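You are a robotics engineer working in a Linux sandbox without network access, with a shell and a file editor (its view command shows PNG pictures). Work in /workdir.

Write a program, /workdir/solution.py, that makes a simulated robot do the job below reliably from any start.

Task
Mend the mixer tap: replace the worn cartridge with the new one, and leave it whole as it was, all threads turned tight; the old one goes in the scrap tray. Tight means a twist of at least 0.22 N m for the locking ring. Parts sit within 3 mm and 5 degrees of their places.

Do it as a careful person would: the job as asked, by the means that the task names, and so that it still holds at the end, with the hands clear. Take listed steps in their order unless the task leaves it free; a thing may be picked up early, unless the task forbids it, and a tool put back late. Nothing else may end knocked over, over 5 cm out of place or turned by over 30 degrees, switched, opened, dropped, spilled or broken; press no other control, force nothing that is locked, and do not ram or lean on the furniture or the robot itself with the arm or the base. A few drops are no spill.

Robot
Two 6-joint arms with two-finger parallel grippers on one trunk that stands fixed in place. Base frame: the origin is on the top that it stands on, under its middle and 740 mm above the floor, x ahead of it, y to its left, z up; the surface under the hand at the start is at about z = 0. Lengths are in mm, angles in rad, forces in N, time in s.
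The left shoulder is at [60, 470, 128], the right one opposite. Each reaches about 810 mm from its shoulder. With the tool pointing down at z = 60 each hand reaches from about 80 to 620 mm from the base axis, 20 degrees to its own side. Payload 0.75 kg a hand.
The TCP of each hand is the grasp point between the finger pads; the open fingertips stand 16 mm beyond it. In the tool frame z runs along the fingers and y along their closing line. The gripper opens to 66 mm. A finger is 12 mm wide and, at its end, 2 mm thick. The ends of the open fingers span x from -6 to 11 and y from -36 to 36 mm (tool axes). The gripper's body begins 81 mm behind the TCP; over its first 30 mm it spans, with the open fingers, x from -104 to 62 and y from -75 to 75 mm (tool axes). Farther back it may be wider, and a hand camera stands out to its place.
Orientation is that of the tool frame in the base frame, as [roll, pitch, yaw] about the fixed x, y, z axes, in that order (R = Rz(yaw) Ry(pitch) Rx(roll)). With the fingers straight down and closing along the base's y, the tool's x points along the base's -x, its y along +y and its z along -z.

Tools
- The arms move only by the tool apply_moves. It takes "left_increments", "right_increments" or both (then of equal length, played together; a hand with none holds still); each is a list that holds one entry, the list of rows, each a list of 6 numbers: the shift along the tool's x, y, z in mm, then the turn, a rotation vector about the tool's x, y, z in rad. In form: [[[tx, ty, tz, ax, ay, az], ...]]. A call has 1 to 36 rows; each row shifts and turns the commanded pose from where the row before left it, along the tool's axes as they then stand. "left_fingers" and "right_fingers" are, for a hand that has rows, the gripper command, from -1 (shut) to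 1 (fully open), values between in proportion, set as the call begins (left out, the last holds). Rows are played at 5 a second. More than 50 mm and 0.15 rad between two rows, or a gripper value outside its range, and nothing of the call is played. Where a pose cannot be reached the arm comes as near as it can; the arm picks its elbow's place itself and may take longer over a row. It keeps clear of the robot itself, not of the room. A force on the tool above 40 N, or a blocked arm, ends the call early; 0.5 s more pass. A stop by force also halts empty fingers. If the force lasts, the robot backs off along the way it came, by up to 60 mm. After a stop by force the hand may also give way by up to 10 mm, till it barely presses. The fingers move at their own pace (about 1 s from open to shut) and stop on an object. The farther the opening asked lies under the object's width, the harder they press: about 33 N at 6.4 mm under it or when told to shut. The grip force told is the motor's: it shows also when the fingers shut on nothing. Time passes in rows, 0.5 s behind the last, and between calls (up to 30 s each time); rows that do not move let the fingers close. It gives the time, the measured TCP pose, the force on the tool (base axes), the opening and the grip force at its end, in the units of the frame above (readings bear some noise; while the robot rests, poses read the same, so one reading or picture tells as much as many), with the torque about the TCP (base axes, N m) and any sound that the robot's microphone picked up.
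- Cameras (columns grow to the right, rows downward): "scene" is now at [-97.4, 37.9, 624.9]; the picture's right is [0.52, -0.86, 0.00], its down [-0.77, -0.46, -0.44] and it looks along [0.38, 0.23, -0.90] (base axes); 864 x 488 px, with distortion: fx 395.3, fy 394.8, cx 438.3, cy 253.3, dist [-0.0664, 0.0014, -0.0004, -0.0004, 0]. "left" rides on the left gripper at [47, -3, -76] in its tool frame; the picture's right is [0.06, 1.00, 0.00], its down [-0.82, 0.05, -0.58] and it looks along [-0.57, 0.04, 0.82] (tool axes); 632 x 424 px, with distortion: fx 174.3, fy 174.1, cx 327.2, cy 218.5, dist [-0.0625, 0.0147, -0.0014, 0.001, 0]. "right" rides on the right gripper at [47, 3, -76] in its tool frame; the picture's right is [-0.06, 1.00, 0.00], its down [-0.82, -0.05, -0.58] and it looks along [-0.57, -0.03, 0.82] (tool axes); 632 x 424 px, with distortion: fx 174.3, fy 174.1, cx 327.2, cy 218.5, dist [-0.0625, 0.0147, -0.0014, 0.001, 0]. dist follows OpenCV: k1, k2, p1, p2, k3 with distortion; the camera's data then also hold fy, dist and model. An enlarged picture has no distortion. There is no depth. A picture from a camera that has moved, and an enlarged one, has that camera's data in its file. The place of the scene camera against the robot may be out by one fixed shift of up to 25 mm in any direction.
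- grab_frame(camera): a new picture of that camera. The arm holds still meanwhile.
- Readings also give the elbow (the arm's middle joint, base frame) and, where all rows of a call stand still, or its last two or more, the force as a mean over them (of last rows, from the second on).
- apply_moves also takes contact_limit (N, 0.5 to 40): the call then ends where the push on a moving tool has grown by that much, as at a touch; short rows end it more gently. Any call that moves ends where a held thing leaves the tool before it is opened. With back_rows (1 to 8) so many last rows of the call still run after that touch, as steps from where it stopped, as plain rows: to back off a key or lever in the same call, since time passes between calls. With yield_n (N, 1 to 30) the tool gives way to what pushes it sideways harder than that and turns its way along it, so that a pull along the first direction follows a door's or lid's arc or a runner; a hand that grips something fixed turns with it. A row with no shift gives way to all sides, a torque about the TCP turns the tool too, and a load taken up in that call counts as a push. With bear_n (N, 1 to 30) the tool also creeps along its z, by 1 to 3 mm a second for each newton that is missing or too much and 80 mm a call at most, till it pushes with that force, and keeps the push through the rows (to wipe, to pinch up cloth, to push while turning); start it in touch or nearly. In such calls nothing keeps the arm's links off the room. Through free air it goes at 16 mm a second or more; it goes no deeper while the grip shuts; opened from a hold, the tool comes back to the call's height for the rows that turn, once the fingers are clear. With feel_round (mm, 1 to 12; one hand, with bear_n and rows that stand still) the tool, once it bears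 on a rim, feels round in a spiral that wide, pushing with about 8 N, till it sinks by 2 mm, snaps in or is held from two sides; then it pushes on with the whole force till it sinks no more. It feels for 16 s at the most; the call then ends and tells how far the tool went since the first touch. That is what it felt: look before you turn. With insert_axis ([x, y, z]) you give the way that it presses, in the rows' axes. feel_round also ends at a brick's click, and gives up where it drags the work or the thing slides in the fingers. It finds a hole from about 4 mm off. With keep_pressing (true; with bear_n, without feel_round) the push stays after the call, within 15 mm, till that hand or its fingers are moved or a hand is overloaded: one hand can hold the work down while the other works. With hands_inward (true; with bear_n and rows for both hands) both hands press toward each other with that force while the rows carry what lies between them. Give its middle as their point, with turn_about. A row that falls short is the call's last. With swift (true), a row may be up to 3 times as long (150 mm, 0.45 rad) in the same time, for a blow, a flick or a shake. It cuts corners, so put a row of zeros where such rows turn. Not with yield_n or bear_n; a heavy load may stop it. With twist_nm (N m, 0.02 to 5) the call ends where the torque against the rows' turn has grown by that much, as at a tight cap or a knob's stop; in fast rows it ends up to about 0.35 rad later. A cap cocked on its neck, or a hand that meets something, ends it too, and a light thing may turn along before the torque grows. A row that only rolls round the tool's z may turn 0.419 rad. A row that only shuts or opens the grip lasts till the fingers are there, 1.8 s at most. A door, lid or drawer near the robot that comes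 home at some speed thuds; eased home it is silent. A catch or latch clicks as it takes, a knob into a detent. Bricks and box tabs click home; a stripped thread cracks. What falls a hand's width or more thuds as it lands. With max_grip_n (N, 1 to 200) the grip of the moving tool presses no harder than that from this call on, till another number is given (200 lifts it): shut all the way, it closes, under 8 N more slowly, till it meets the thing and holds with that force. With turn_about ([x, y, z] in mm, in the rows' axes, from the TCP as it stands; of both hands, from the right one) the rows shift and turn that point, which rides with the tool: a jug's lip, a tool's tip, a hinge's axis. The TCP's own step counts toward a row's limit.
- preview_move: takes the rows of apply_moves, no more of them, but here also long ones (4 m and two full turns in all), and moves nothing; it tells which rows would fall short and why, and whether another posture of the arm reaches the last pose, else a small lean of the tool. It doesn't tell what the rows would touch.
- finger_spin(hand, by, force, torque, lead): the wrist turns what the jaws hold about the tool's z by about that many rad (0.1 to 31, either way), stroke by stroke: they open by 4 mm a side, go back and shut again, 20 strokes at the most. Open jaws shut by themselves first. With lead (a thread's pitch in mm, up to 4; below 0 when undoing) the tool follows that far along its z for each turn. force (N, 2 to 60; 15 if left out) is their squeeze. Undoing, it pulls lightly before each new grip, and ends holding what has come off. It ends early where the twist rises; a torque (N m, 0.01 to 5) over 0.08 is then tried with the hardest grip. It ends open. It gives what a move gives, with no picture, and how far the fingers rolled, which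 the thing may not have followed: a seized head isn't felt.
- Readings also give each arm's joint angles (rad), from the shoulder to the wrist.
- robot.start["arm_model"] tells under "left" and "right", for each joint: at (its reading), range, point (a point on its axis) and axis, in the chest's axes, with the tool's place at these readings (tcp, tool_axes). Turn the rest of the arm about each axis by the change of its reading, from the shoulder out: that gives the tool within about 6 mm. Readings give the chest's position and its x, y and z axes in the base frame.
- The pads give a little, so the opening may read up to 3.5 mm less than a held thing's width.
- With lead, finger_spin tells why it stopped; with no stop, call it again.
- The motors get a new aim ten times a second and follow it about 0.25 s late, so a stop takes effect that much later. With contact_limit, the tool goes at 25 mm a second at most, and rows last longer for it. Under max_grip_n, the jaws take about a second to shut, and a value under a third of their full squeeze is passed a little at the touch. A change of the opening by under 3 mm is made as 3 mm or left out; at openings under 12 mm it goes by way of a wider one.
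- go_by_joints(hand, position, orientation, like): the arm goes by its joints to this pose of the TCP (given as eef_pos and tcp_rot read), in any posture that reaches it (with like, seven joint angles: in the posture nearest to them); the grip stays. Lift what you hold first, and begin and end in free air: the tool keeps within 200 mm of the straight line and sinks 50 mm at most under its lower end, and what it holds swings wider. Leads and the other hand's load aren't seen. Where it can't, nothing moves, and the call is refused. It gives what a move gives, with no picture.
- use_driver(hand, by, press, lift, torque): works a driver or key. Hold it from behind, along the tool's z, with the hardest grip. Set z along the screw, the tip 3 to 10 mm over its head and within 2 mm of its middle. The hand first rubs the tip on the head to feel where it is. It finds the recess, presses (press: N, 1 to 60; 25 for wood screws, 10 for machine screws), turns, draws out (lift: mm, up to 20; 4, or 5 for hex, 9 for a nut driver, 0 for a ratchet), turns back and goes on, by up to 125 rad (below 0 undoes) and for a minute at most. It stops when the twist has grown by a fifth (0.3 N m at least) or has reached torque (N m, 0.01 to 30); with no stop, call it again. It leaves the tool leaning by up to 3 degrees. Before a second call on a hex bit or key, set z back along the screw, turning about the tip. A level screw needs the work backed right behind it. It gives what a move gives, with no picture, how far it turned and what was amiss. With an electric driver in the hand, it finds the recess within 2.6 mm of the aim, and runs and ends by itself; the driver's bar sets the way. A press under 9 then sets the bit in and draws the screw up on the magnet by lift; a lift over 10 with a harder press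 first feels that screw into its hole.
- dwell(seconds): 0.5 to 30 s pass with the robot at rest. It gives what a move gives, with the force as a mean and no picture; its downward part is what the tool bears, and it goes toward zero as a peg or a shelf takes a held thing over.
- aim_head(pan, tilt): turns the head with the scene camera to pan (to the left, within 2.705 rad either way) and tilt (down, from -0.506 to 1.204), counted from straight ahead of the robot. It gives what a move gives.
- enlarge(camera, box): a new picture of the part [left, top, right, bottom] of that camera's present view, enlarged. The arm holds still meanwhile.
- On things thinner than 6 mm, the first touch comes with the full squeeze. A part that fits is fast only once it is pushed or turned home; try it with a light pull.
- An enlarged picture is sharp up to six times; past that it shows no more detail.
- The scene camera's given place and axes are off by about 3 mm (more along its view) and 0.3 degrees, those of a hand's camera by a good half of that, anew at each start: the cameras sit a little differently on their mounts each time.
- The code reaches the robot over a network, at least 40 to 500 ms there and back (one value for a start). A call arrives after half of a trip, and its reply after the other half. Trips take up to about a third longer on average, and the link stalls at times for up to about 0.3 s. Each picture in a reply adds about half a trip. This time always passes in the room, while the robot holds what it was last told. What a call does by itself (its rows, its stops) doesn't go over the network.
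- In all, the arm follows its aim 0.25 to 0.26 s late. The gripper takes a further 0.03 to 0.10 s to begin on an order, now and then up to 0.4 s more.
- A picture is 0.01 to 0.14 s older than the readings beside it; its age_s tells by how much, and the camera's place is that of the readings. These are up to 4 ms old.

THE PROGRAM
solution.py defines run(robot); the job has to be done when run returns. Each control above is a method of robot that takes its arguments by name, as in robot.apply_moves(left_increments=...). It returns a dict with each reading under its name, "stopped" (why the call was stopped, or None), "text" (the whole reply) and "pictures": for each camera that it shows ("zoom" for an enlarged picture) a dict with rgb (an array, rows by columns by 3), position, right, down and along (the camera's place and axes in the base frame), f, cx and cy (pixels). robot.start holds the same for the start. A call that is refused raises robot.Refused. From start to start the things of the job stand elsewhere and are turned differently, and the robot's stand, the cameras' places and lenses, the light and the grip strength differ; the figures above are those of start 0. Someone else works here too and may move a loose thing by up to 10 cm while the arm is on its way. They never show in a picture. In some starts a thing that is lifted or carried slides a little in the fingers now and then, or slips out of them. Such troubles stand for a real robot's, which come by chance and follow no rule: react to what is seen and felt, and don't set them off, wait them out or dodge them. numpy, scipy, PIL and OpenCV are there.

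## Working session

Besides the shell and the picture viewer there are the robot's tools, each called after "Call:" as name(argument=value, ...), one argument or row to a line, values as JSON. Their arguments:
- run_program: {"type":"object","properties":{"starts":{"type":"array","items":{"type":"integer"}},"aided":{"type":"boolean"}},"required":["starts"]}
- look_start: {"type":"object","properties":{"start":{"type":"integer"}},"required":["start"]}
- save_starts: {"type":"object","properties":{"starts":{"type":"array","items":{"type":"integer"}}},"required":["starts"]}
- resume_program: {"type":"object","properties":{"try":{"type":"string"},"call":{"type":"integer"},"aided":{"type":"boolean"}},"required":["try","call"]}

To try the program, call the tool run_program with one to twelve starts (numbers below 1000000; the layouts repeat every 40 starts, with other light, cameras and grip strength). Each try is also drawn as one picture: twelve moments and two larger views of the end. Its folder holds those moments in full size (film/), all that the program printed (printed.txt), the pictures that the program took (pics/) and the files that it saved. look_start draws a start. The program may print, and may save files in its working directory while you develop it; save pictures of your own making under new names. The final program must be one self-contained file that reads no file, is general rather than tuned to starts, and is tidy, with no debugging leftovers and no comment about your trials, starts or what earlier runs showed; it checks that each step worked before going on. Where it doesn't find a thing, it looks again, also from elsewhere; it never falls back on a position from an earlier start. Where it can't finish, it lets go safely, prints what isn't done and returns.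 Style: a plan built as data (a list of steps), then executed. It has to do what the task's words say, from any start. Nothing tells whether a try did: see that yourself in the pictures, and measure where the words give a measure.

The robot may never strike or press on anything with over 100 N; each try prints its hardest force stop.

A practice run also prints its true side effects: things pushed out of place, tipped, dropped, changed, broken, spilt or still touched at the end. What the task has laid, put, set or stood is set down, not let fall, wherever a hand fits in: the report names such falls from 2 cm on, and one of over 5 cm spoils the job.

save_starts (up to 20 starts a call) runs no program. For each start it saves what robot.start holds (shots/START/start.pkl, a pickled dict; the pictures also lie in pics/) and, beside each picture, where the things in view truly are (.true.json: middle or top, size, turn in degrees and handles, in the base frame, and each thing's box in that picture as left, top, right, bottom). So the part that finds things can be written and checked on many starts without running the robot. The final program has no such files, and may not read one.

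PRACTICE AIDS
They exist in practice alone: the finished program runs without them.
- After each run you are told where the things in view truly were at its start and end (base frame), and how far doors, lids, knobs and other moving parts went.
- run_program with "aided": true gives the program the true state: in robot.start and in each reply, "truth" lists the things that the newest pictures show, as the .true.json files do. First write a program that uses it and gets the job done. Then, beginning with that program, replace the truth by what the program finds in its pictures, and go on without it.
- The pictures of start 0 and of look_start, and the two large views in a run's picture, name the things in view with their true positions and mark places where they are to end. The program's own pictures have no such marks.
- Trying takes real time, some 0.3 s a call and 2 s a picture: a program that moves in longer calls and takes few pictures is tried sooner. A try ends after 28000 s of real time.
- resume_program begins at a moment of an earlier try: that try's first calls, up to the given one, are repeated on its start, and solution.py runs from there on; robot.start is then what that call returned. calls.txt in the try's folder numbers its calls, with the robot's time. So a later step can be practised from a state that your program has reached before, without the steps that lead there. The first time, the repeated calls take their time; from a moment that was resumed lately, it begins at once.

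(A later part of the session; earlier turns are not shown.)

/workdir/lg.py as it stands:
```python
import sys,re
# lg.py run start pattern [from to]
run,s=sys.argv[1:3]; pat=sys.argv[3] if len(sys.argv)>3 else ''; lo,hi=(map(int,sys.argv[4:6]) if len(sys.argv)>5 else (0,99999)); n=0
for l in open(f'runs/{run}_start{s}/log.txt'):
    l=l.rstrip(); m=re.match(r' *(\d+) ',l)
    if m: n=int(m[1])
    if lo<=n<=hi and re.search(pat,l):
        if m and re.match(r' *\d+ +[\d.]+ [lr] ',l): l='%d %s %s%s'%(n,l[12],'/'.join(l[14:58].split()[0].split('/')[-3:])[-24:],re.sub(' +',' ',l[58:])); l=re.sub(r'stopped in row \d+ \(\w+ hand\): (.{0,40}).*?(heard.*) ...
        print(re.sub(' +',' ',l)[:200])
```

View /workdir/v/a.png

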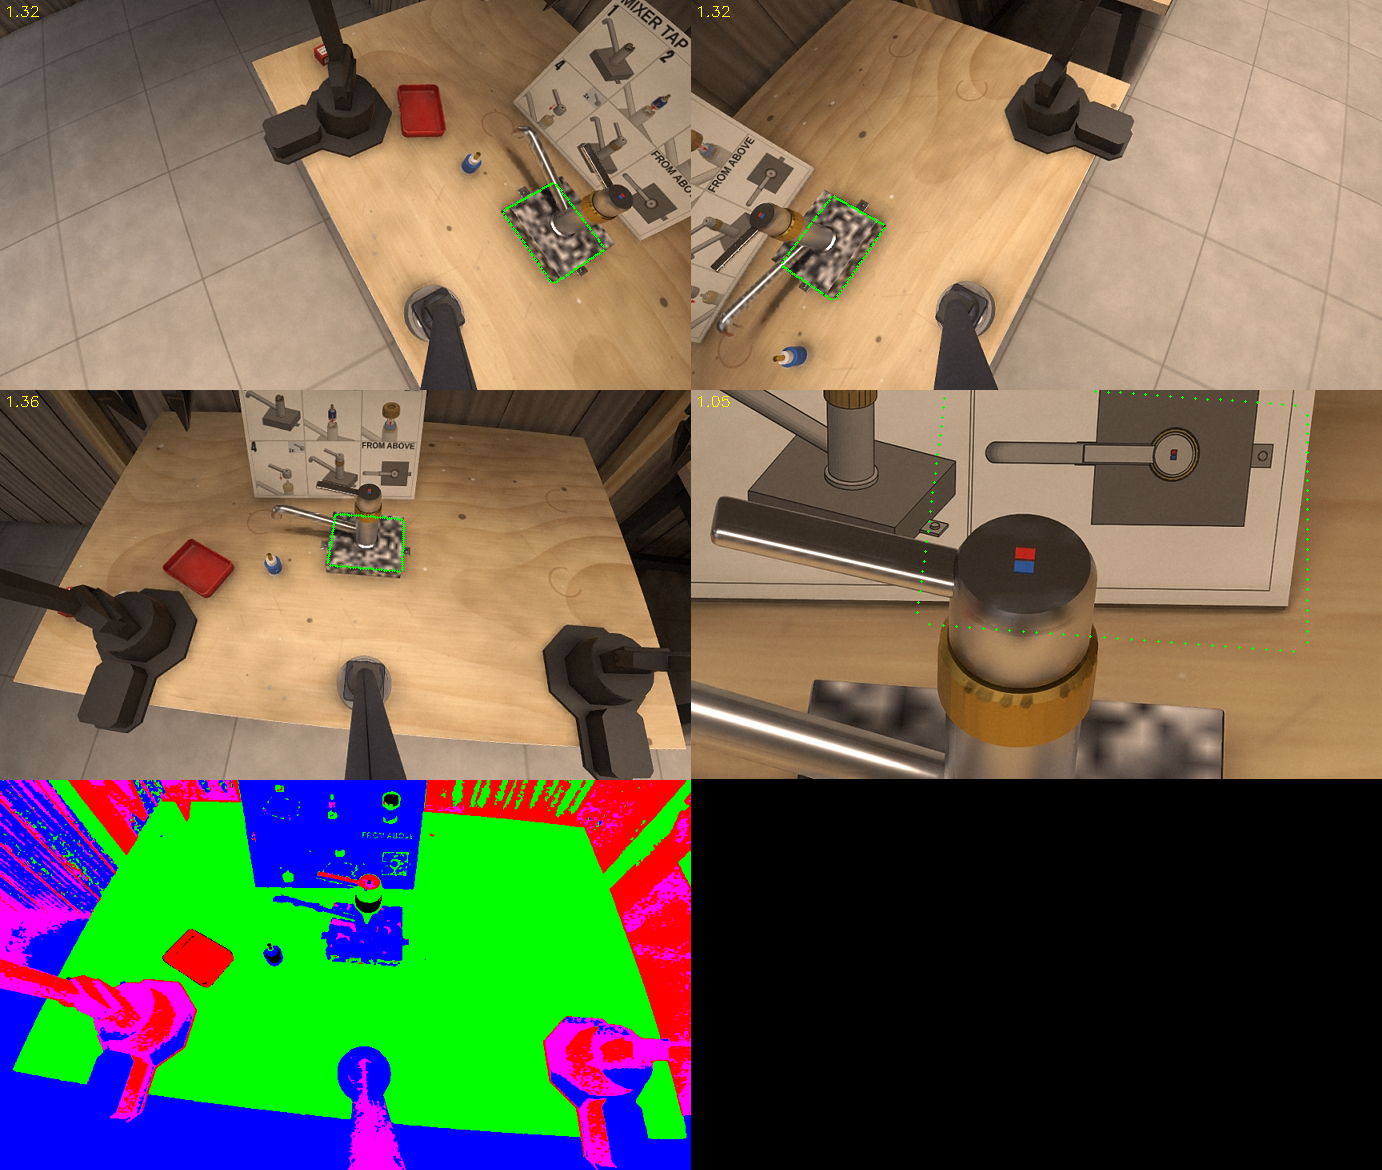

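```bash
cd /workdir && cat > fl.sh <<'EOF'
#!/bin/bash
python3 lg.py $1 $2 'DROP|TROUBLE|GRIP|out of reach|STOP|SEEN' $3 $4 | sed 's/recover\/stand_up\///; s/ near / /; s/ score / /; s/ q \[.*//; s/locking //; s/ cartridge//; s/ (. s)//; s/at \[[^]]*\] //; s/ low / /' | cut -c1-140 | awk '!($2=="SEEN3" && match($0,/\] (-[0-9.]+|0\.[01][0-9]) tilt/))' | awk '{k=$2 $3; if (k=="NOGRIP" && p==k) {c++} else {if (c) print "   ..." c " more"; c=0; print}; p=k}'
EOF
chmod +x fl.sh; for s in 174 175 179 99; do echo "== $s"; ./fl.sh 028 $s | head -48; done
```

```text
== 174
DROP lever [186.33 274.23 0. ] 252.0 0.22194421477282994
 81 SEEN3 left lever [ 99. 340. 18.] 0.31 tilt 89 -2.1 err [ 5. 1. -3.] TRUE [123. 376. 17.] 90
 91 SEEN3 left lever [147. 393. 18.] 0.20 tilt 89 -1.8 err [ 4. -0. -2.] TRUE [123. 376. 17.] 90
 121 SEEN3 left lever [ 67. 178. 160.] 0.23 tilt 178 137.4 err [ -67. -240. 139.] TRUE [123. 376. 17.] 90
 121 TROUBLE recover/stand_up: the lever has fallen where it cannot be seen or reached
 139 SEEN3 left lever [ 99. 340. 18.] 0.26 tilt 90 -0.7 err [ 5. -0. 0.] TRUE [123. 376. 17.] 90
 149 SEEN3 left lever [143. 393. 18.] 0.24 tilt 93 -0.2 err [ 4. -1. 1.] TRUE [123. 376. 17.] 90
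 159 SEEN3 left lever [ 16. 107. 18.] 0.22 tilt 133 -0.1 err [ -93. -226. 5.] TRUE [123. 376. 17.] 90
 165 TROUBLE see_fallen/travel/route: the right arm cannot reach there
DROP ring [320. 430. 0.] 168.24217726993567 0.20638391954079702
 238 SEEN3 left ring [322. 457. 18.] 0.83 tilt 1 -2.3 err [ 5. -3. -1.] TRUE [316. 456. 12.] 0
DROP worn [335.8 170.66 0. ] 172.2199313201124 0.4860584062335027
 297 SEEN3 left worn [366. 68. 18.] 0.44 tilt 105 2.8 err [-2. -7. 3.] TRUE [365. 73. 18.] 107
 297 GRIP slant 2 side 1 swing 103 lean 90 height 9.9
 299 SEEN4 left worn [362. 70. 18.] 0.44 tilt 105 0.0 err [-3. -7. -0.] TRUE [365. 73. 18.] 107
 322 GRIP? slant 38 side 1 swing 52 lean 10 height 7.8
 360 SEEN3 left worn [381. 238. 18.] 0.50 tilt 89 1.7 err [ 1. -4. -1.] TRUE [377. 249. 21.] 90
 360 GRIP slant 49 side 0 swing 40 lean 0 height 4.3
 363 SEEN4 left worn [379. 241. 18.] 0.55 tilt 89 2.9 err [ 0. -3. -0.] TRUE [377. 249. 21.] 90
 423 SEEN3 left worn [288. 156. 18.] 0.56 tilt 0 1.9 err [-1. -3. 2.] TRUE [280. 157. 34.] 0
DROP new [199.86 214.65 0. ] 252.0 0.09410349391590643
 478 SEEN3 left new [152. 296. 18.] 0.61 tilt 90 2.7 err [ 2. -2. 3.] TRUE [165. 284. 18.] 90
 478 NO GRIP [182. 251. 20.] most 3.1 (0.1 s)
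 511 TROUBLE see_fallen/travel/route: the right arm cannot reach there
 527 SEEN3 left new [152. 296. 18.] 0.61 tilt 89 2.7 err [ 2. -2. 3.] TRUE [165. 284. 18.] 90
 527 NO GRIP [182. 252. 20.] most 3.1 (0.1 s)
 560 TROUBLE see_fallen/travel/route: the right arm cannot reach there
== 175
DROP lever [179.15 158.74 0. ] 252.0 0.22951714604696255
 88 TROUBLE see_fallen/travel/route: the right arm cannot reach there
 107 TROUBLE see_fallen/travel/route: the right arm cannot reach there
DROP ring [360. 330. 0.] 176.17783369908432 0.47920033222173114
 177 SEEN3 left ring [366. 277. 18.] 0.21 tilt 172 0.0 err [-68. -58. 2.] TRUE [454. 342. 12.] 0
 191 SEEN3 left ring [464. 350. 18.] 0.87 tilt 0 0.3 err [ 1. -3. 1.] TRUE [454. 342. 12.] 0
DROP worn [ 69.02 170.12 0. ] 232.0 0.1
 244 TROUBLE see_fallen/travel/route: the right arm cannot reach there
 272 TROUBLE see_fallen/travel/route: the right arm cannot reach there
DROP new [188.72 182.73 0. ] 252.0 0.10136057821125535
 332 SEEN3 left new [192. 238. 18.] 0.64 tilt 89 -0.9 err [ 1. 1. -0.] TRUE [174. 246. 18.] 90
 332 NO GRIP [181. 213. 17.] most 3.1 (0.1 s)
 345 TROUBLE see_fallen/travel/route: the right arm cannot reach there
 361 SEEN3 left new [192. 233. 18.] 0.64 tilt 90 1.2 err [ 0. -0. 1.] TRUE [174. 246. 18.] 90
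 361 NO GRIP [180. 212. 19.] most 3.1 (0.1 s)
 374 TROUBLE see_fallen/travel/route: the right arm cannot reach there
== 179
DROP lever [62.89 82.07 0. ] 252.0 0.21005044620203622
 83 SEEN3 left lever [90. 19. 18.] 0.64 tilt 178 -2.4 err [2. 0. 0.] TRUE [ 88. -14. 16.] 174
 83 NO GRIP [85. 25. 38.] most 3.1 (0.2 s)
 110 SEEN3 left lever [-17. 204. 18.] 0.23 tilt 178 -0.8 err [-139. 207. 4.] TRUE [ 88. -14. 16.] 174
 132 SEEN3 right lever [ 90. -53. 18.] 0.27 tilt 45 2.8 err [ 9. -25. 11.] TRUE [ 88. -14. 16.] 174
 145 SEEN3 left lever [62. 89. 18.] 0.39 tilt 176 -3.7 err [ 6. 75. 4.] TRUE [ 88. -14. 16.] 174
 145 NO GRIP [78. 28. 45.] most 3.1 (0.2 s)
 158 SEEN3 right lever [62. 89. 18.] 0.40 tilt 175 -4.1 err [-35. 90. 1.] TRUE [ 88. -14. 16.] 174
 158 NO GRIP [72. 44. 41.] most 3.1 (0.1 s)
 207 SEEN3 right lever [183. -28. 160.] 0.20 tilt 5 138.1 err [122. -22. 143.] TRUE [ 88. -14. 16.] 174
 207 TROUBLE recover/stand_up: the lever has fallen where it cannot be seen or reached
 226 SEEN3 left lever [90. 19. 18.] 0.58 tilt 178 -2.6 err [ 2. -1. 0.] TRUE [ 88. -14. 16.] 174
 226 NO GRIP [86. 24. 38.] most 3.1 (0.3 s)
 263 SEEN3 right lever [ 90. -53. 18.] 0.30 tilt 92 -0.9 err [ 6. -27. 2.] TRUE [ 88. -14. 16.] 174
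 286 SEEN3 left lever [72. 44. 18.] 0.65 tilt 179 3.4 err [-1. 6. 8.] TRUE [ 88. -14. 16.] 174
 286 NO GRIP [82. 30. 46.] most 3.1 (0.2 s)
 299 SEEN3 right lever [72. 44. 18.] 0.30 tilt 4 2.4 err [-10. 21. 9.] TRUE [ 88. -14. 16.] 174
 311 SEEN3 left lever [106. 53. 18.] 0.55 tilt 176 0.4 err [28. 24. 6.] TRUE [ 88. -14. 16.] 174
 311 NO GRIP [81. 25. 45.] most 3.1 (0.2 s)
 349 TROUBLE recover/stand_up: the lever has fallen where it cannot be seen or reached
DROP ring [ 38.34 104.62 0. ] 252.0 0.17796152656412872
 460 SEEN3 left ring [ 39. 107. 18.] 0.76 tilt 178 -0.1 err [-1. -4. -1.] TRUE [ 39. 110. 12.] 180
 460 NO GRIP [ 37. 106. 23.] most 3.1 (0.2 s)
 473 SEEN3 right ring [ 39. 107. 18.] 0.72 tilt 177 0.8 err [-12. 17. 1.] TRUE [ 39. 110. 12.] 180
 473 NO GRIP [ 27. 127. 25.] most 3.1 (0.1 s)
 485 SEEN3 left ring [ 65. 130. 18.] 0.76 tilt 178 0.8 err [-2. -3. -0.] TRUE [ 39. 110. 12.] 180
 485 NO GRIP [ 37. 108. 24.] most 3.1 (0.2 s)
 498 SEEN3 right ring [ 65. 130. 18.] 0.46 tilt 172 4.8 err [-8. 16. 7.] TRUE [ 39. 110. 12.] 180
 498 NO GRIP [ 31. 125. 31.] most 3.1 (0.1 s)
 522 TROUBLE recover/stand_up: the ring has fallen where it cannot be seen or reached
 541 SEEN3 left ring [-22. 204. 18.] 0.20 tilt 163 -1.2 err [-53. 93. 4.] TRUE [ 39. 110. 12.] 180
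 576 SEEN3 left ring [ 31. 125. 18.] 0.74 tilt 178 0.4 err [-2. -4. -1.] TRUE [ 39. 110. 12.] 180
 576 NO GRIP [ 37. 106. 24.] most 3.1 (0.2 s)
 579 TROUBLE see_fallen/travel/route: the right arm cannot reach there
DROP worn [-100. 250. 0.] 216.32710984652738 0.423550973213386
 629 SEEN3 left worn [-22. 204. 18.] 0.61 tilt 1 2.8 err [ 41. -133. 19.] TRUE [-56. 326. 18.] 90
 701 TROUBLE drop/fetch: the new cannot be picked up
 773 TROUBLE drop/fetch: the new cannot be picked up
== 99
DROP lever [-120. 150. 0.] 159.00451066771723 0.3558807232295581
 87 SEEN3 left lever [-129. 301. 18.] 0.69 tilt 178 -3.9 err [-2. -8. 2.] TRUE [-136. 326. 16.] 174
 89 GRIP slant 43 side 2 swing 138 lean 90 height 22.9
 92 SEEN4 left lever [-133. 306. 18.] 0.64 tilt 176 -4.3 err [-4. -4. 0.] TRUE [-136. 326. 16.] 174
95 l turn_over/settle/nudge p -92.5 295.5 65.4 tilt42.8 q6 1.13 F 2.8 -1.9 6.2 tw 0.09 w 66.0 out of reach
 95 TROUBLE turn_over/settle: the left hand met something
96 l free_hands/press p -92.9 296.2 65.3 tilt42.8 q6 1.14 F 3.8 0.6 4.3 tw 0.07 w 66.0 out of reach
97 l free_hands/fingers p -92.9 296.3 65.1 tilt42.8 q6 1.14 F 3.1 1.0 3.9 tw 0.01 w 66.0 out of reach
 117 SEEN3 left lever [-129. 301. 18.] 0.69 tilt 178 -5.2 err [-2. -9. 1.] TRUE [-136. 326. 16.] 174
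 119 GRIP slant 43 side 2 swing 138 lean 90 height 21.9
 122 SEEN4 left lever [-133. 306. 18.] 0.68 tilt 178 -1.8 err [-3. -4. 2.] TRUE [-136. 326. 16.] 174
124 l turn_over/settle/nudge p -88.4 294.8 71.7 tilt43.8 q6 1.15 F 3.6 -2.0 6.7 tw 0.04 w 66.0 out of reach
 124 TROUBLE turn_over/settle: the left hand met something
DROP ring [329.08 350.62 0. ] 200.30497030299415 0.34396171710827944
 199 SEEN3 left ring [391. 394. 18.] 0.80 tilt 1 -2.5 err [-5. 4. -2.] TRUE [391. 387. 12.] 0
DROP worn [183.45 -16.05 0. ] 232.0 0.1
 309 SEEN3 right worn [ 148. -296. 18.] 0.45 tilt 89 -5.9 err [-4. 7. -6.] TRUE [ 146. -294. 18.] 90
 311 GRIP slant 3 side 1 swing 92 lean 90 height 7.4
 315 SEEN4 right worn [ 145. -288. 18.] 0.44 tilt 89 -3.6 err [-12. 6. -4.] TRUE [ 146. -294. 18.] 90
 340 TROUBLE turn_over/put_aside: there is no room for the worn
 349 NO GRIP [ 300. -270. 18.] most 1.0 (0.1 s)
   ...49 more
 399 TROUBLE free_hands/put_aside/stance/fallen_grip/gets_to/route: the left arm cannot reach there
 399 NO GRIP [-100. -170. 18.] most 1.0 (0.6 s)
   ...17 more
 417 TROUBLE free_hands/put_aside/stance/fallen_grip/gets_to/route: the left arm cannot reach there
 417 NO GRIP [-120. -170. 18.] most 1.0 (0.4 s)
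   ...40 more
 458 TROUBLE free_hands/put_aside/stance/fallen_grip/gets_to/route: the left arm cannot reach there
 458 TROUBLE free_hands/put_aside/stance/fallen_grip/gets_to/route: the left arm cannot reach there
 458 TROUBLE free_hands/put_aside/stance/fallen_grip/gets_to/route: the left arm cannot reach there
 458 NO GRIP [-120. -150. 18.] most 1.0 (1.4 s)
   ...70 more
 571 SEEN3 right worn [ 279. -291. 18.] 0.48 tilt 93 -4.6 err [-2. 1. -5.] TRUE [ 282. -290. 18.] 90
 571 GRIP slant 2 side 2 swing 92 lean 90 height 6.9
 573 SEEN4 right worn [ 283. -286. 18.] 0.44 tilt 93 -2.9 err [-11. 3. -3.] TRUE [ 282. -290. 18.] 90
 598 TROUBLE turn_over/put_aside: there is no room for the worn
 607 NO GRIP [ -60. -190. 18.] most 1.0 (0.1 s)
   ...54 more
 659 TROUBLE free_hands/put_aside/stance/fallen_grip/gets_to/route: the left arm cannot reach there
 659 NO GRIP [-100. -150. 18.] most 1.0 (0.6 s)
   ...31 more
 676 TROUBLE free_hands/put_aside/stance/fallen_grip/gets_to/route: the left arm cannot reach there
 676 NO GRIP [-120. -130. 18.] most 1.0 (0.6 s)
   ...90 more
DROP new [ 0. 190. 0.] 194.0015299398737 0.20041103241116742
 766 SEEN3 left new [ 65. 161. 18.] 0.67 tilt 90 -0.9 err [-0. -2. -1.] TRUE [ 76. 158. 18.] 90
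 768 GRIP slant 2 side 0 swing 92 lean 90 height 7.6
```

View /workdir/runs/028_start99/film.png

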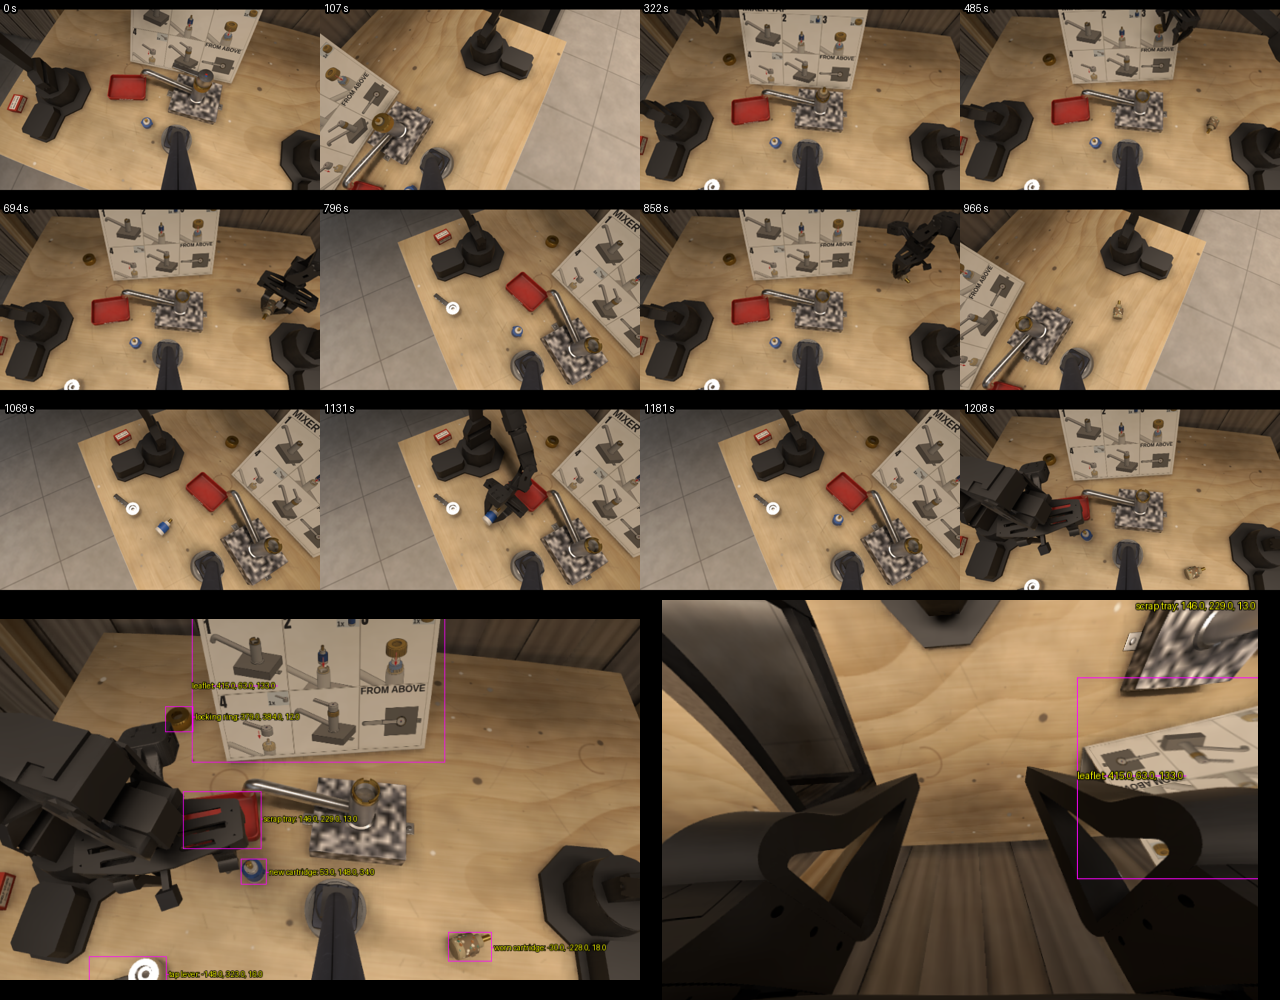

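```bash
cd /workdir && ls && cat build.sh && wc -l src/* && cat src/10_head.py src/20_poses.py src/30_hand.py
```

```text
an1.py
an10.py
an11.py
an12.py
an13.py
an14.py
an15.py
an16.py
an17.py
an18.py
an19.py
an2.py
an20.py
an21.py
an22.py
an23.py
an24.py
an25.py
an26.py
an3.py
an4.py
an5.py
an6.py
an7.py
an8.py
an9.py
ba.py
ba2.py
base.py
build.sh
dev.py
dev_drop.py
dev_exp.py
dev_fall.py
dev_tail.py
dev_truth.py
ed.py
exp.py
fl.sh
g1.py
g2.py
g3.py
g4.py
lg.py
lib.py
model1.py
montage.py
names.py
off.py
pics
plot.py
rec.py
runs
sh1.py
shots
solution.py
src
src_v1
src_v2
src_v3
src_v4
start0
survey.py
t1.py
t2.py
t3.py
v
#!/bin/bash
# build.sh [extra files...]: solution.py = src + extras
cd /workdir; cat src/[1-8]*.py "$@" > solution.py; mkdir -p /tmp/b; (cd /tmp/b && python3 -c "import runpy; runpy.run_path('/workdir/solution.py')" && python3 /workdir/names.py /workdir/solution.py); wc -l solution.py
    19 src/10_head.py
    90 src/20_poses.py
   380 src/30_hand.py
   188 src/40_view.py
    80 src/50_models.py
   133 src/55_calib.py
   138 src/57_parts.py
   186 src/58_match.py
    79 src/59_fallen.py
    99 src/60_table.py
   683 src/70_job.py
    37 src/80_plan.py
  2112 total
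"""Replace the worn cartridge of a mixer tap.

Lengths are in mm, angles in rad, forces in N. Poses are 4 x 4 matrices in the base frame.
The frame of a part has its origin in the middle of its foot and z up along its axis.
"""
import copy
from itertools import islice, product

import cv2
import numpy as np
from scipy.ndimage import gaussian_filter, gaussian_filter1d, map_coordinates
from scipy.spatial import cKDTree
from scipy.spatial.transform import Rotation


class Trouble(Exception):
    """A step cannot go on as planned."""


# ---------------------------------------------------------------- poses

def rotation(vector):
    return cv2.Rodrigues(np.array(vector, float))[0]


def rotation_vector(matrix):
    return cv2.Rodrigues(np.ascontiguousarray(matrix[:3, :3]))[0].ravel()


def frame(position, axes=np.eye(3)):
    pose = np.eye(4)
    pose[:3, :3], pose[:3, 3] = axes, position
    return pose


def upright(position, yaw=0.0):
    return frame(position, rotation([0, 0, yaw]))


def pointing_down(position, yaw):
    """Tool pose with the fingers straight down and the hand camera on the side of yaw."""
    return upright(position, yaw) @ np.diag([1.0, -1.0, -1.0, 1.0])


def raised(pose, height):
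    return frame([0, 0, height]) @ pose


def at_height(pose, height):
    return raised(pose, height - pose[2, 3])


def backed(tool, distance):
    """A tool pose drawn back along the fingers."""
    return tool @ frame([0, 0, -distance])


def around(point, reach):
    """Points on a level circle."""
    angles = np.linspace(0, 2 * np.pi, 12, endpoint=False)
    return np.asarray(point) + reach * np.column_stack([np.cos(angles), np.sin(angles), 0 * angles])


def inverse(pose):
    return frame(-pose[:3, :3].T @ pose[:3, 3], pose[:3, :3].T)


def placed(pose, points):
    return np.asarray(points, float) @ pose[:3, :3].T + pose[:3, 3]


def each_placed(poses, points):
    return points @ poses[:, :3, :3].swapaxes(1, 2) + poses[:, None, :3, 3]


def difference(goal, pose):
    """Shift and turn, in base axes, that lead from pose to goal."""
    return np.r_[goal[:3, 3] - pose[:3, 3], rotation_vector(goal[:3, :3] @ pose[:3, :3].T)]


def yaw_of(pose):
    return np.arctan2(pose[1, 0], pose[0, 0])


def wrapped(angle, period=2 * np.pi):
    return (angle + period / 2) % period - period / 2


def length(vectors):
    return np.linalg.norm(vectors, axis=-1)


def unit(vectors):
    return vectors / np.maximum(length(vectors), 1e-9)[..., None]


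def span(reach, step):
    return np.arange(-int(reach / step), int(reach / step) + 1) * step


def lattice(*axes):
    return np.stack(np.meshgrid(*axes), -1).reshape(-1, len(axes))


def turns(yaws, pitches, rolls):
    """The rotations for all these angles, in degrees."""
    return Rotation.from_euler("ZYX", lattice(yaws, pitches, rolls), degrees=True).as_matrix()


# ---------------------------------------------------------------- arms

JOINTS = [0, 1, 3, 4, 5, 6]
STIFFNESS = np.array([90.0, 200, 220, 20, 37, 10])     # of the joints, in N m per rad
DRAG = 6.0                          # the push that the joints' friction feigns on the way down
FINGERTIP = 16.0
TRAVEL = 232.0                      # height of the tool between places
CAMERA_PLACE = {"left": [46.4, -2.8, -75.9], "right": [46.4, 2.8, -75.9]}
POST = np.zeros(2)                  # the foot of the head's post
HEAD_AIMS = [(1.1, 1.2), (-1.1, 1.2), (0.1, 1.12)]


class Chain:
    """Kinematics of one arm."""

    def __init__(self, model, chest):
        self.rest = np.array(model["at"])[JOINTS]
        self.points = np.array(model["point"])[JOINTS] + chest
        self.axes = unit(np.array(model["axis"])[JOINTS])
        self.low, self.high = np.array(model["range"])[JOINTS].T
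        self.low[2] += 0.30             # nearly stretched, the arm falls short of its aims
        self.low[4], self.high[4] = 0.3, self.high[4] - 0.05
        left, _, right = np.linalg.svd(np.array(model["tool_axes"]).T)
        self.tool = frame(np.array(model["tcp"]) + chest, left @ right)
        self.shoulder = self.points[0, :2]

    def corrected(self, offsets, lift):
        """The same arm with its joints beyond their readings by offsets, and standing higher by lift."""
        chain = copy.copy(self)
        chain.rest, chain.points, chain.tool = self.rest - offsets, self.points + [0, 0, lift], raised(self.tool, lift)
        return chain

    def forward(self, angles, with_jacobian=False):
        pose, axes, points = np.eye(4), [], []
        for axis, point, angle in zip(self.axes, self.points, angles - self.rest):
            axes.append(pose[:3, :3] @ axis)
            points.append(placed(pose, point))
            turn = rotation(axis * angle)
            pose = pose @ frame(point - turn @ point, turn)
        pose = pose @ self.tool
        if not with_jacobian:
            return pose
        return pose, np.hstack([np.cross(axes, pose[:3, 3] - points), axes]).T

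    def solve(self, goal, angles=None):
        """Joint angles for a pose, near the given ones or elbow up; None if there are none."""
        fresh = angles is None
        if fresh:
            x, y = goal[:2, 3] - self.shoulder
            angles = np.array([np.arctan2(y, x) * self.axes[0, 2], 0, 1.6, 0, 1.54, 0])
            angles[5] = wrapped(yaw_of(goal) - yaw_of(self.forward(angles)))
        for _ in range(40):
            pose, jacobian = self.forward(angles, True)
            error = difference(goal, pose)
            if length(error[:3]) < 0.01 and length(error[3:]) < 1e-4:
                return np.r_[angles[:5], wrapped(angles[5])] if fresh else angles
            step = np.linalg.lstsq(jacobian, error, rcond=None)[0]
            angles = angles + step / max(1.0, np.abs(step).max() / 0.3)
        return None

    def allows(self, angles, margin=0.02):
        return angles is not None and bool(np.all((angles > self.low + margin) & (angles < self.high - margin)))


class Eye:
    """One of the robot's cameras."""

    def __init__(self, robot, side):
        self.robot, self.side = robot, side
        self.wood = None                # the table top's colour in this camera

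    def look(self, points=None):
        """A new picture; enlarged around the points if there are any."""
        if points is None:
            view = self.view_of(self.robot.grab_frame(camera=self.side)["pictures"][self.side])
            self.wood = view.table_colour() if self.wood is None else self.wood
        else:
            if self.wood is None:
                self.look()
            box = View(self.robot.start["pictures"][self.side], self.camera).box_round(points)
            view = self.view_of(self.robot.enlarge(camera=self.side, box=box)["pictures"]["zoom"])
        view.colours = Colours(view.rgb, self.wood)
        return view


class Head(Eye):
    """The scene camera."""

    def __init__(self, robot):
        super().__init__(robot, "scene")
        self.shift = np.zeros(3)        # of its true place from the stated one
        self.stated = stated_pose(robot.start["pictures"]["scene"])

    @property
    def camera(self):
        return frame(self.shift) @ self.stated

    def view_of(self, picture):
        self.stated = stated_pose(picture)
        return View(picture, self.camera)

    def survey(self):
        """Pictures of the whole table, the one straight ahead first."""
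        views = []
        for pan, tilt in HEAD_AIMS:
            self.robot.aim_head(pan=pan, tilt=tilt)
            views.insert(0, self.look())
        return views


class Hand(Eye):
    """One arm with its gripper and camera. It corrects for the joints' zero errors and friction."""

    def __init__(self, robot, side):
        super().__init__(robot, side)
        self.chain = Chain(robot.start["arm_model"][side], np.array(robot.start["chest position"]))
        self.true = self.chain          # where the readings really put the tool
        self.bias = np.zeros(6)         # learnt part of the lead that the command needs
        self._read(robot.start)
        self.command = self.reading
        camera = stated_pose(robot.start["pictures"][side])
        self.stated_mount = frame(CAMERA_PLACE[side], self.reading[:3, :3].T @ camera[:3, :3])
        self.stated_error = frame(camera[:3, 3] - placed(self.reading, CAMERA_PLACE[side]))
        self.mount = self.stated_mount  # the camera in the tool frame
        self.measured = False           # whether the mount has been fitted to pictures
        self.home = pointing_down([300, 0.93 * self.chain.shoulder[1], 326], np.pi)
        self.part = self.held = None    # what it carries, and its pose in the tool frame
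        self.other = None

    # -- state

    def _read(self, reply):
        roll, pitch, yaw = reply[self.side + "_tcp_rot"]
        axes = rotation([0, 0, yaw]) @ rotation([0, pitch, 0]) @ rotation([roll, 0, 0])
        self.reading = frame(reply[self.side + "_eef_pos"], axes)
        angles = np.array(reply[self.side + "_joint angles"])[JOINTS]
        exact = self.chain.solve(self.reading, angles)
        self.angles = angles if exact is None else exact
        self.force = np.array(reply.get(self.side + "_mean force", reply[self.side + "_force"]))
        self.twist = float(np.array(reply[self.side + "_torque"]) @ axes[:, 2])
        self.width = reply[self.side + "_gripper_width"]
        text = reply.get("text", "")
        self.stopped = reply.get("stopped") or ("out of reach" if "hand out of reach" in text else None)
        self.heard = "".join(line for line in text.splitlines() if line.startswith("heard:"))

    @property
    def tool(self):
        return self.true.forward(self.angles)

    def reaches(self, goal, margin=0.04):
        return self.chain.allows(self.true.solve(goal), margin)

    def yaw_for(self, place, wrist):
        """The yaw that the tool has over a place when its last joint stands at wrist."""
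        x, y = np.asarray(place)[:2] - self.chain.shoulder
        return np.arctan2(y, x) + np.pi + wrist + (self.chain.rest - self.true.rest)[5]

    # -- pictures

    @property
    def camera(self):
        return self.tool @ self.mount

    def view_of(self, picture):
        angles = self.chain.solve(inverse(self.stated_error) @ stated_pose(picture) @ inverse(self.stated_mount), self.angles)
        view = View(picture, None)
        view.angles = self.angles if angles is None else angles
        view.pose = self.true.forward(view.angles) @ self.mount
        view.covered = finger_mask(view, self)
        return view

    def level_by(self, seen):
        """Correct the zero errors of the wrist by a thing on the table that was seen at this pose."""
        tool, jacobian = self.true.forward(self.angles, True)
        offsets = np.linalg.solve(jacobian[3:5, 3:5], np.cross(seen[:3, 2], [0, 0, 1])[:2])
        turned = self.true.corrected(np.r_[0, 0, 0, offsets, 0], 0)
        seen = turned.forward(self.angles) @ inverse(tool) @ seen
        self.true = turned.corrected(np.zeros(6), -seen[2, 3])
        return at_height(seen, 0)

    # -- moves

    def _rows(self, commands):
        rows, last = [], self.command
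        for command in commands:
            step = inverse(last) @ command
            turn = rotation_vector(step)
            parts = int(max(length(step[:3, 3]) / 49, length(turn) / 0.148)) + 1
            for part in range(parts):
                shift = rotation(-turn * part / parts) @ step[:3, 3] / parts
                rows.append(np.r_[shift, turn / parts].tolist())
            last = command
        return rows

    def _play(self, rows, **options):
        """Play rows, rounded as finely as the robot takes them. False if the move was stopped."""
        for first in range(0, len(rows), 36):
            batch = [[round(value, 1 if k < 3 else 4) for k, value in enumerate(row)] for row in rows[first:first + 36]]
            self._read(self.robot.apply_moves(**{self.side + "_increments": [batch]}, **options))
            if self.stopped:
                self.command = self.reading
                return False
            for row in batch:
                self.command = self.command @ frame(row[:3], rotation(row[3:]))
        return True

    def _lead(self, directions, angles):
        """How far the command must run ahead of joints that move in these directions."""
        load = 0.035 * (length(self.chain.forward(angles)[:2, 3] - self.chain.shoulder) - 250)
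        friction = np.array([2.5, 11.5 + load, 8, 2, 3.5, 2.5])
        return self.bias + (directions * friction - [0, 6.5 + load, 0, 0, 0, 0]) / 1000

    def _commands(self, path):
        steps = np.diff([self.angles, *path], axis=0)
        return [self.chain.forward(angles + self._lead(np.tanh(step / 0.002), angles))
                for angles, step in zip(path, steps)]

    def follow(self, path):
        """Go through a list of joint angles. False if the move was stopped."""
        before = path[-2] if len(path) > 1 else self.angles
        if not self._play(self._rows(self._commands(path))):
            if self.part is not None and "left the tool" in self.stopped:
                self.feel_hold()
            return False
        self._learn(np.where(np.abs(path[-1] - before) > 0.004, np.sign(path[-1] - before), 0), 0.4)
        return True

    def _lag(self):
        aim = self.chain.solve(self.command, self.angles)
        return self._lead(np.zeros(6), self.angles) if aim is None else aim - self.angles

    def _learn(self, directions, gain):
        surprise = np.clip(self._lag() - self._lead(directions, self.angles), -0.01, 0.01)
        self.bias = self.bias + gain * np.abs(directions) * surprise

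    def _posture(self, pose, wrist=None, near=None):
        """Joint angles for a pose, with the last one set if it is given. Far out the tool leans as much as it has to."""
        outward = unit(np.r_[pose[:2, 3] - self.chain.shoulder, 0])
        for lean in np.arange(0, 0.6, 0.015):
            angles = self.true.solve(frame(pose[:3, 3], rotation(np.cross(outward, [0, 0, lean])) @ pose[:3, :3]), near)
            if angles is not None and self.chain.allows(np.r_[angles[:5], 0], 0.04):
                return angles if wrist is None else np.r_[angles[:5], wrist]
        raise Trouble("the %s arm cannot reach there" % self.side)

    def move(self, goal, step=15):
        """Go straight to a nearby pose. False if the move was stopped."""
        start, path = self.tool, [self.angles]
        change = difference(goal, start)
        count = int(max(length(change[:3]) / step, length(change[3:]) / 0.12)) + 1
        for share in np.arange(1, count + 1) / count:
            pose = frame(start[:3, 3] + share * change[:3], rotation(share * change[3:]) @ start[:3, :3])
            path.append(self._posture(pose, near=path[-1]))
        return self.follow(path[1:])

    def route(self, goal, height, berth):
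        """Joint angles for going up to height, across round the camera post, and down to the goal."""
        start, final = self.tool, self.true.solve(goal)
        if not self.chain.allows(final, 0.04):
            final = self._posture(goal, np.clip(wrapped(yaw_of(goal) - self.yaw_for(goal[:2, 3], 0)), -3, 3))
        here, there = start[:2, 3], goal[:2, 3]
        first, last = max(height, start[2, 3]), max(height, goal[2, 3])
        path = [self._posture(at_height(start, z), self.angles[5]) for z in spaced(start[2, 3], first, 30)]
        count = int(max(length(there - here) / 30, abs(last - first) / 30, abs(final[5] - self.angles[5]) / 0.135)) + 1
        for share in np.arange(0, count + 1) / count:
            place = here + (there - here) * share
            for centre, room in ((POST, berth), (self.chain.shoulder, 220)):
                ends = min(length(here - centre) + 450 * share, length(there - centre) + 450 * (1 - share), room)
                place = centre + unit(place - centre) * max(length(place - centre), ends)
            pose = frame(np.r_[place, first + (last - first) * share], goal[:3, :3])
            path.append(self._posture(pose, self.angles[5] + (final[5] - self.angles[5]) * share))
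        path += [self._posture(at_height(goal, z), final[5]) for z in [last, *spaced(last, goal[2, 3], 25)][:-1]]
        return path + [final]

    def clears_robot(self, path):
        """Whether the hand keeps clear of the robot itself on a path."""
        commands = [self.command, *self._commands(path)[::-(len(path) // 36 + 1)][::-1]]
        places = np.array(commands)[1:, :2, 3]
        if length(places - POST).min() > 200 and length(places - self.chain.shoulder).min() > 260:
            return True
        rows = [np.r_[step[:3, 3], rotation_vector(step)].tolist() for step in np.linalg.inv(commands[:-1]) @ commands[1:]]
        answer = self.robot.preview_move(**{self.side + "_increments": [rows]})["text"]
        return "every row is in reach" in answer or "the other arm" in answer       # which is taken away first

    def gets_to(self, goal, height):
        try:
            return self.reaches(goal) and self.reaches(backed(goal, 45)) and self.clears_robot(self.route(goal, height, 230))
        except Trouble:
            return False

    def _go(self, goal, height):
        path = self.route(goal, height, 170)
        if not self.follow(path if self.clears_robot(path) else self.route(goal, height, 230)):
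            raise Trouble("the %s arm was stopped on its way (%s)" % (self.side, self.stopped))

    def withdraw(self):
        if length((self.home - self.tool)[:3, 3]) > 60:
            self._go(self.home, TRAVEL + 10)

    def travel(self, goal, height):
        self.other.withdraw()
        self._go(goal, height)

    def _change_to(self, pose):
        """The change of the joint angles that leads to a pose close by."""
        error = difference(pose, self.tool)
        if length(error[:3]) > 35 or length(error[3:]) > 0.35:
            raise Trouble("the %s hand is not where it should be" % self.side)
        return self._posture(pose, near=self.angles) - self.angles

    def nudge(self, change, learn=True):
        """Ask the joints for one small change, each from the edge of its friction."""
        directions = np.sign(change) * (np.abs(change) > np.array([0.8, 1.2, 1.2, 1.2, 1.2, 3]) / 1000)
        lag, lead, before = self._lag(), self._lead(directions, self.angles), self.angles
        lead = np.where((directions == 0) | (directions * (lag - lead) > 0), lag, lead)
        free = self._play(self._rows([self.chain.forward(before + np.abs(directions) * change + lead)]))
        if free and learn:
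            self._learn(directions * ((self.angles - before) * directions > 0.0015), 0.6)
        return free

    def settle(self, goal, across=0.5, along=1.5, tries=8):
        """Bring the fingertips, or the foot of what they carry, exactly to a nearby pose of the tool.

        The wrist, which moves more finely than the arm, takes up the last of the error.
        """
        tip = frame([0, 0, 8] if self.part is None else self.held[:3, 3])
        for _ in range(tries):
            pose, jacobian = self.true.forward(self.angles, True)
            jacobian[:3] += np.cross(jacobian[3:].T, pose[:3, :3] @ tip[:3, 3]).T
            error = difference(goal @ tip, pose @ tip)
            level = abs(error[2]) < along
            if level and length(error[:2]) < across and length(error[3:]) < 0.015 or self.force[2] > 19:
                break
            change = np.r_[0, 0, 0, np.linalg.solve(jacobian[[0, 1, 5], 3:], error[[0, 1, 5]])]
            if not level or length((error - jacobian @ change)[3:]) > 0.012:
                change = self._change_to(goal)
            if not self.nudge(change):
                raise Trouble("the %s hand met something" % self.side)

    def lower(self, goal, step=2.5, push=7.0, slanting=False):
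        """Go down to a pose in small steps, straight or along the fingers. True if the tool met that push on the way."""
        way = goal[:3, 2] / goal[2, 2] if slanting else np.array([0, 0, 1.0])
        for _ in range(int(max(0, self.tool[2, 3] - goal[2, 3]) / step) + 12):
            left = self.tool[2, 3] - goal[2, 3]
            if left < 0.7:
                return False
            change = self._change_to(frame(way * max(left - step, 0)) @ goal)
            if not self.nudge(change, learn=self.force[2] < DRAG + 3) or self.force[2] > DRAG + push:
                return True
        return True

    def _leaning(self, force):
        """The command under which the tool pushes straight down with this force."""
        change = -force * self.true.forward(self.angles, True)[1][2] * [0, 1, 1, 0, 0, 0] / STIFFNESS / 1000
        return self.chain.forward(self.angles + change + self._lead(np.sign(change), self.angles))

    def press(self, force):
        """Push down; below zero pull up; with zero stop pushing."""
        return self._play(self._rows([self._leaning(force)]))

    def roll(self, angle, force=None, advance=0.0, pace=0.3, **options):
        """Turn about the tool's axis (clockwise from above), pushing with a force and going along the axis."""
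        count = int(abs(angle) / pace) + 1
        rows = [] if force is None else self._rows([self._leaning(force)])
        return self._play(rows + [[0, 0, advance / count, 0, 0, angle / count]] * count, **options)

    def fingers(self, opening):
        self._play(self._rows([self._leaning(0)]), **{self.side + "_fingers": float(np.clip(opening / 33 - 1, -1, 1))})
        return self.width

    def feel_hold(self):
        if self.fingers(0) < 4:
            raise Trouble("the %s slipped out" % self.part.name)


def spaced(start, end, step):
    """Even steps from start, which is left out, to end."""
    count = int(np.ceil(abs(end - start) / step - 0.01))
    return list(np.linspace(start, end, count + 1)[1:])
```

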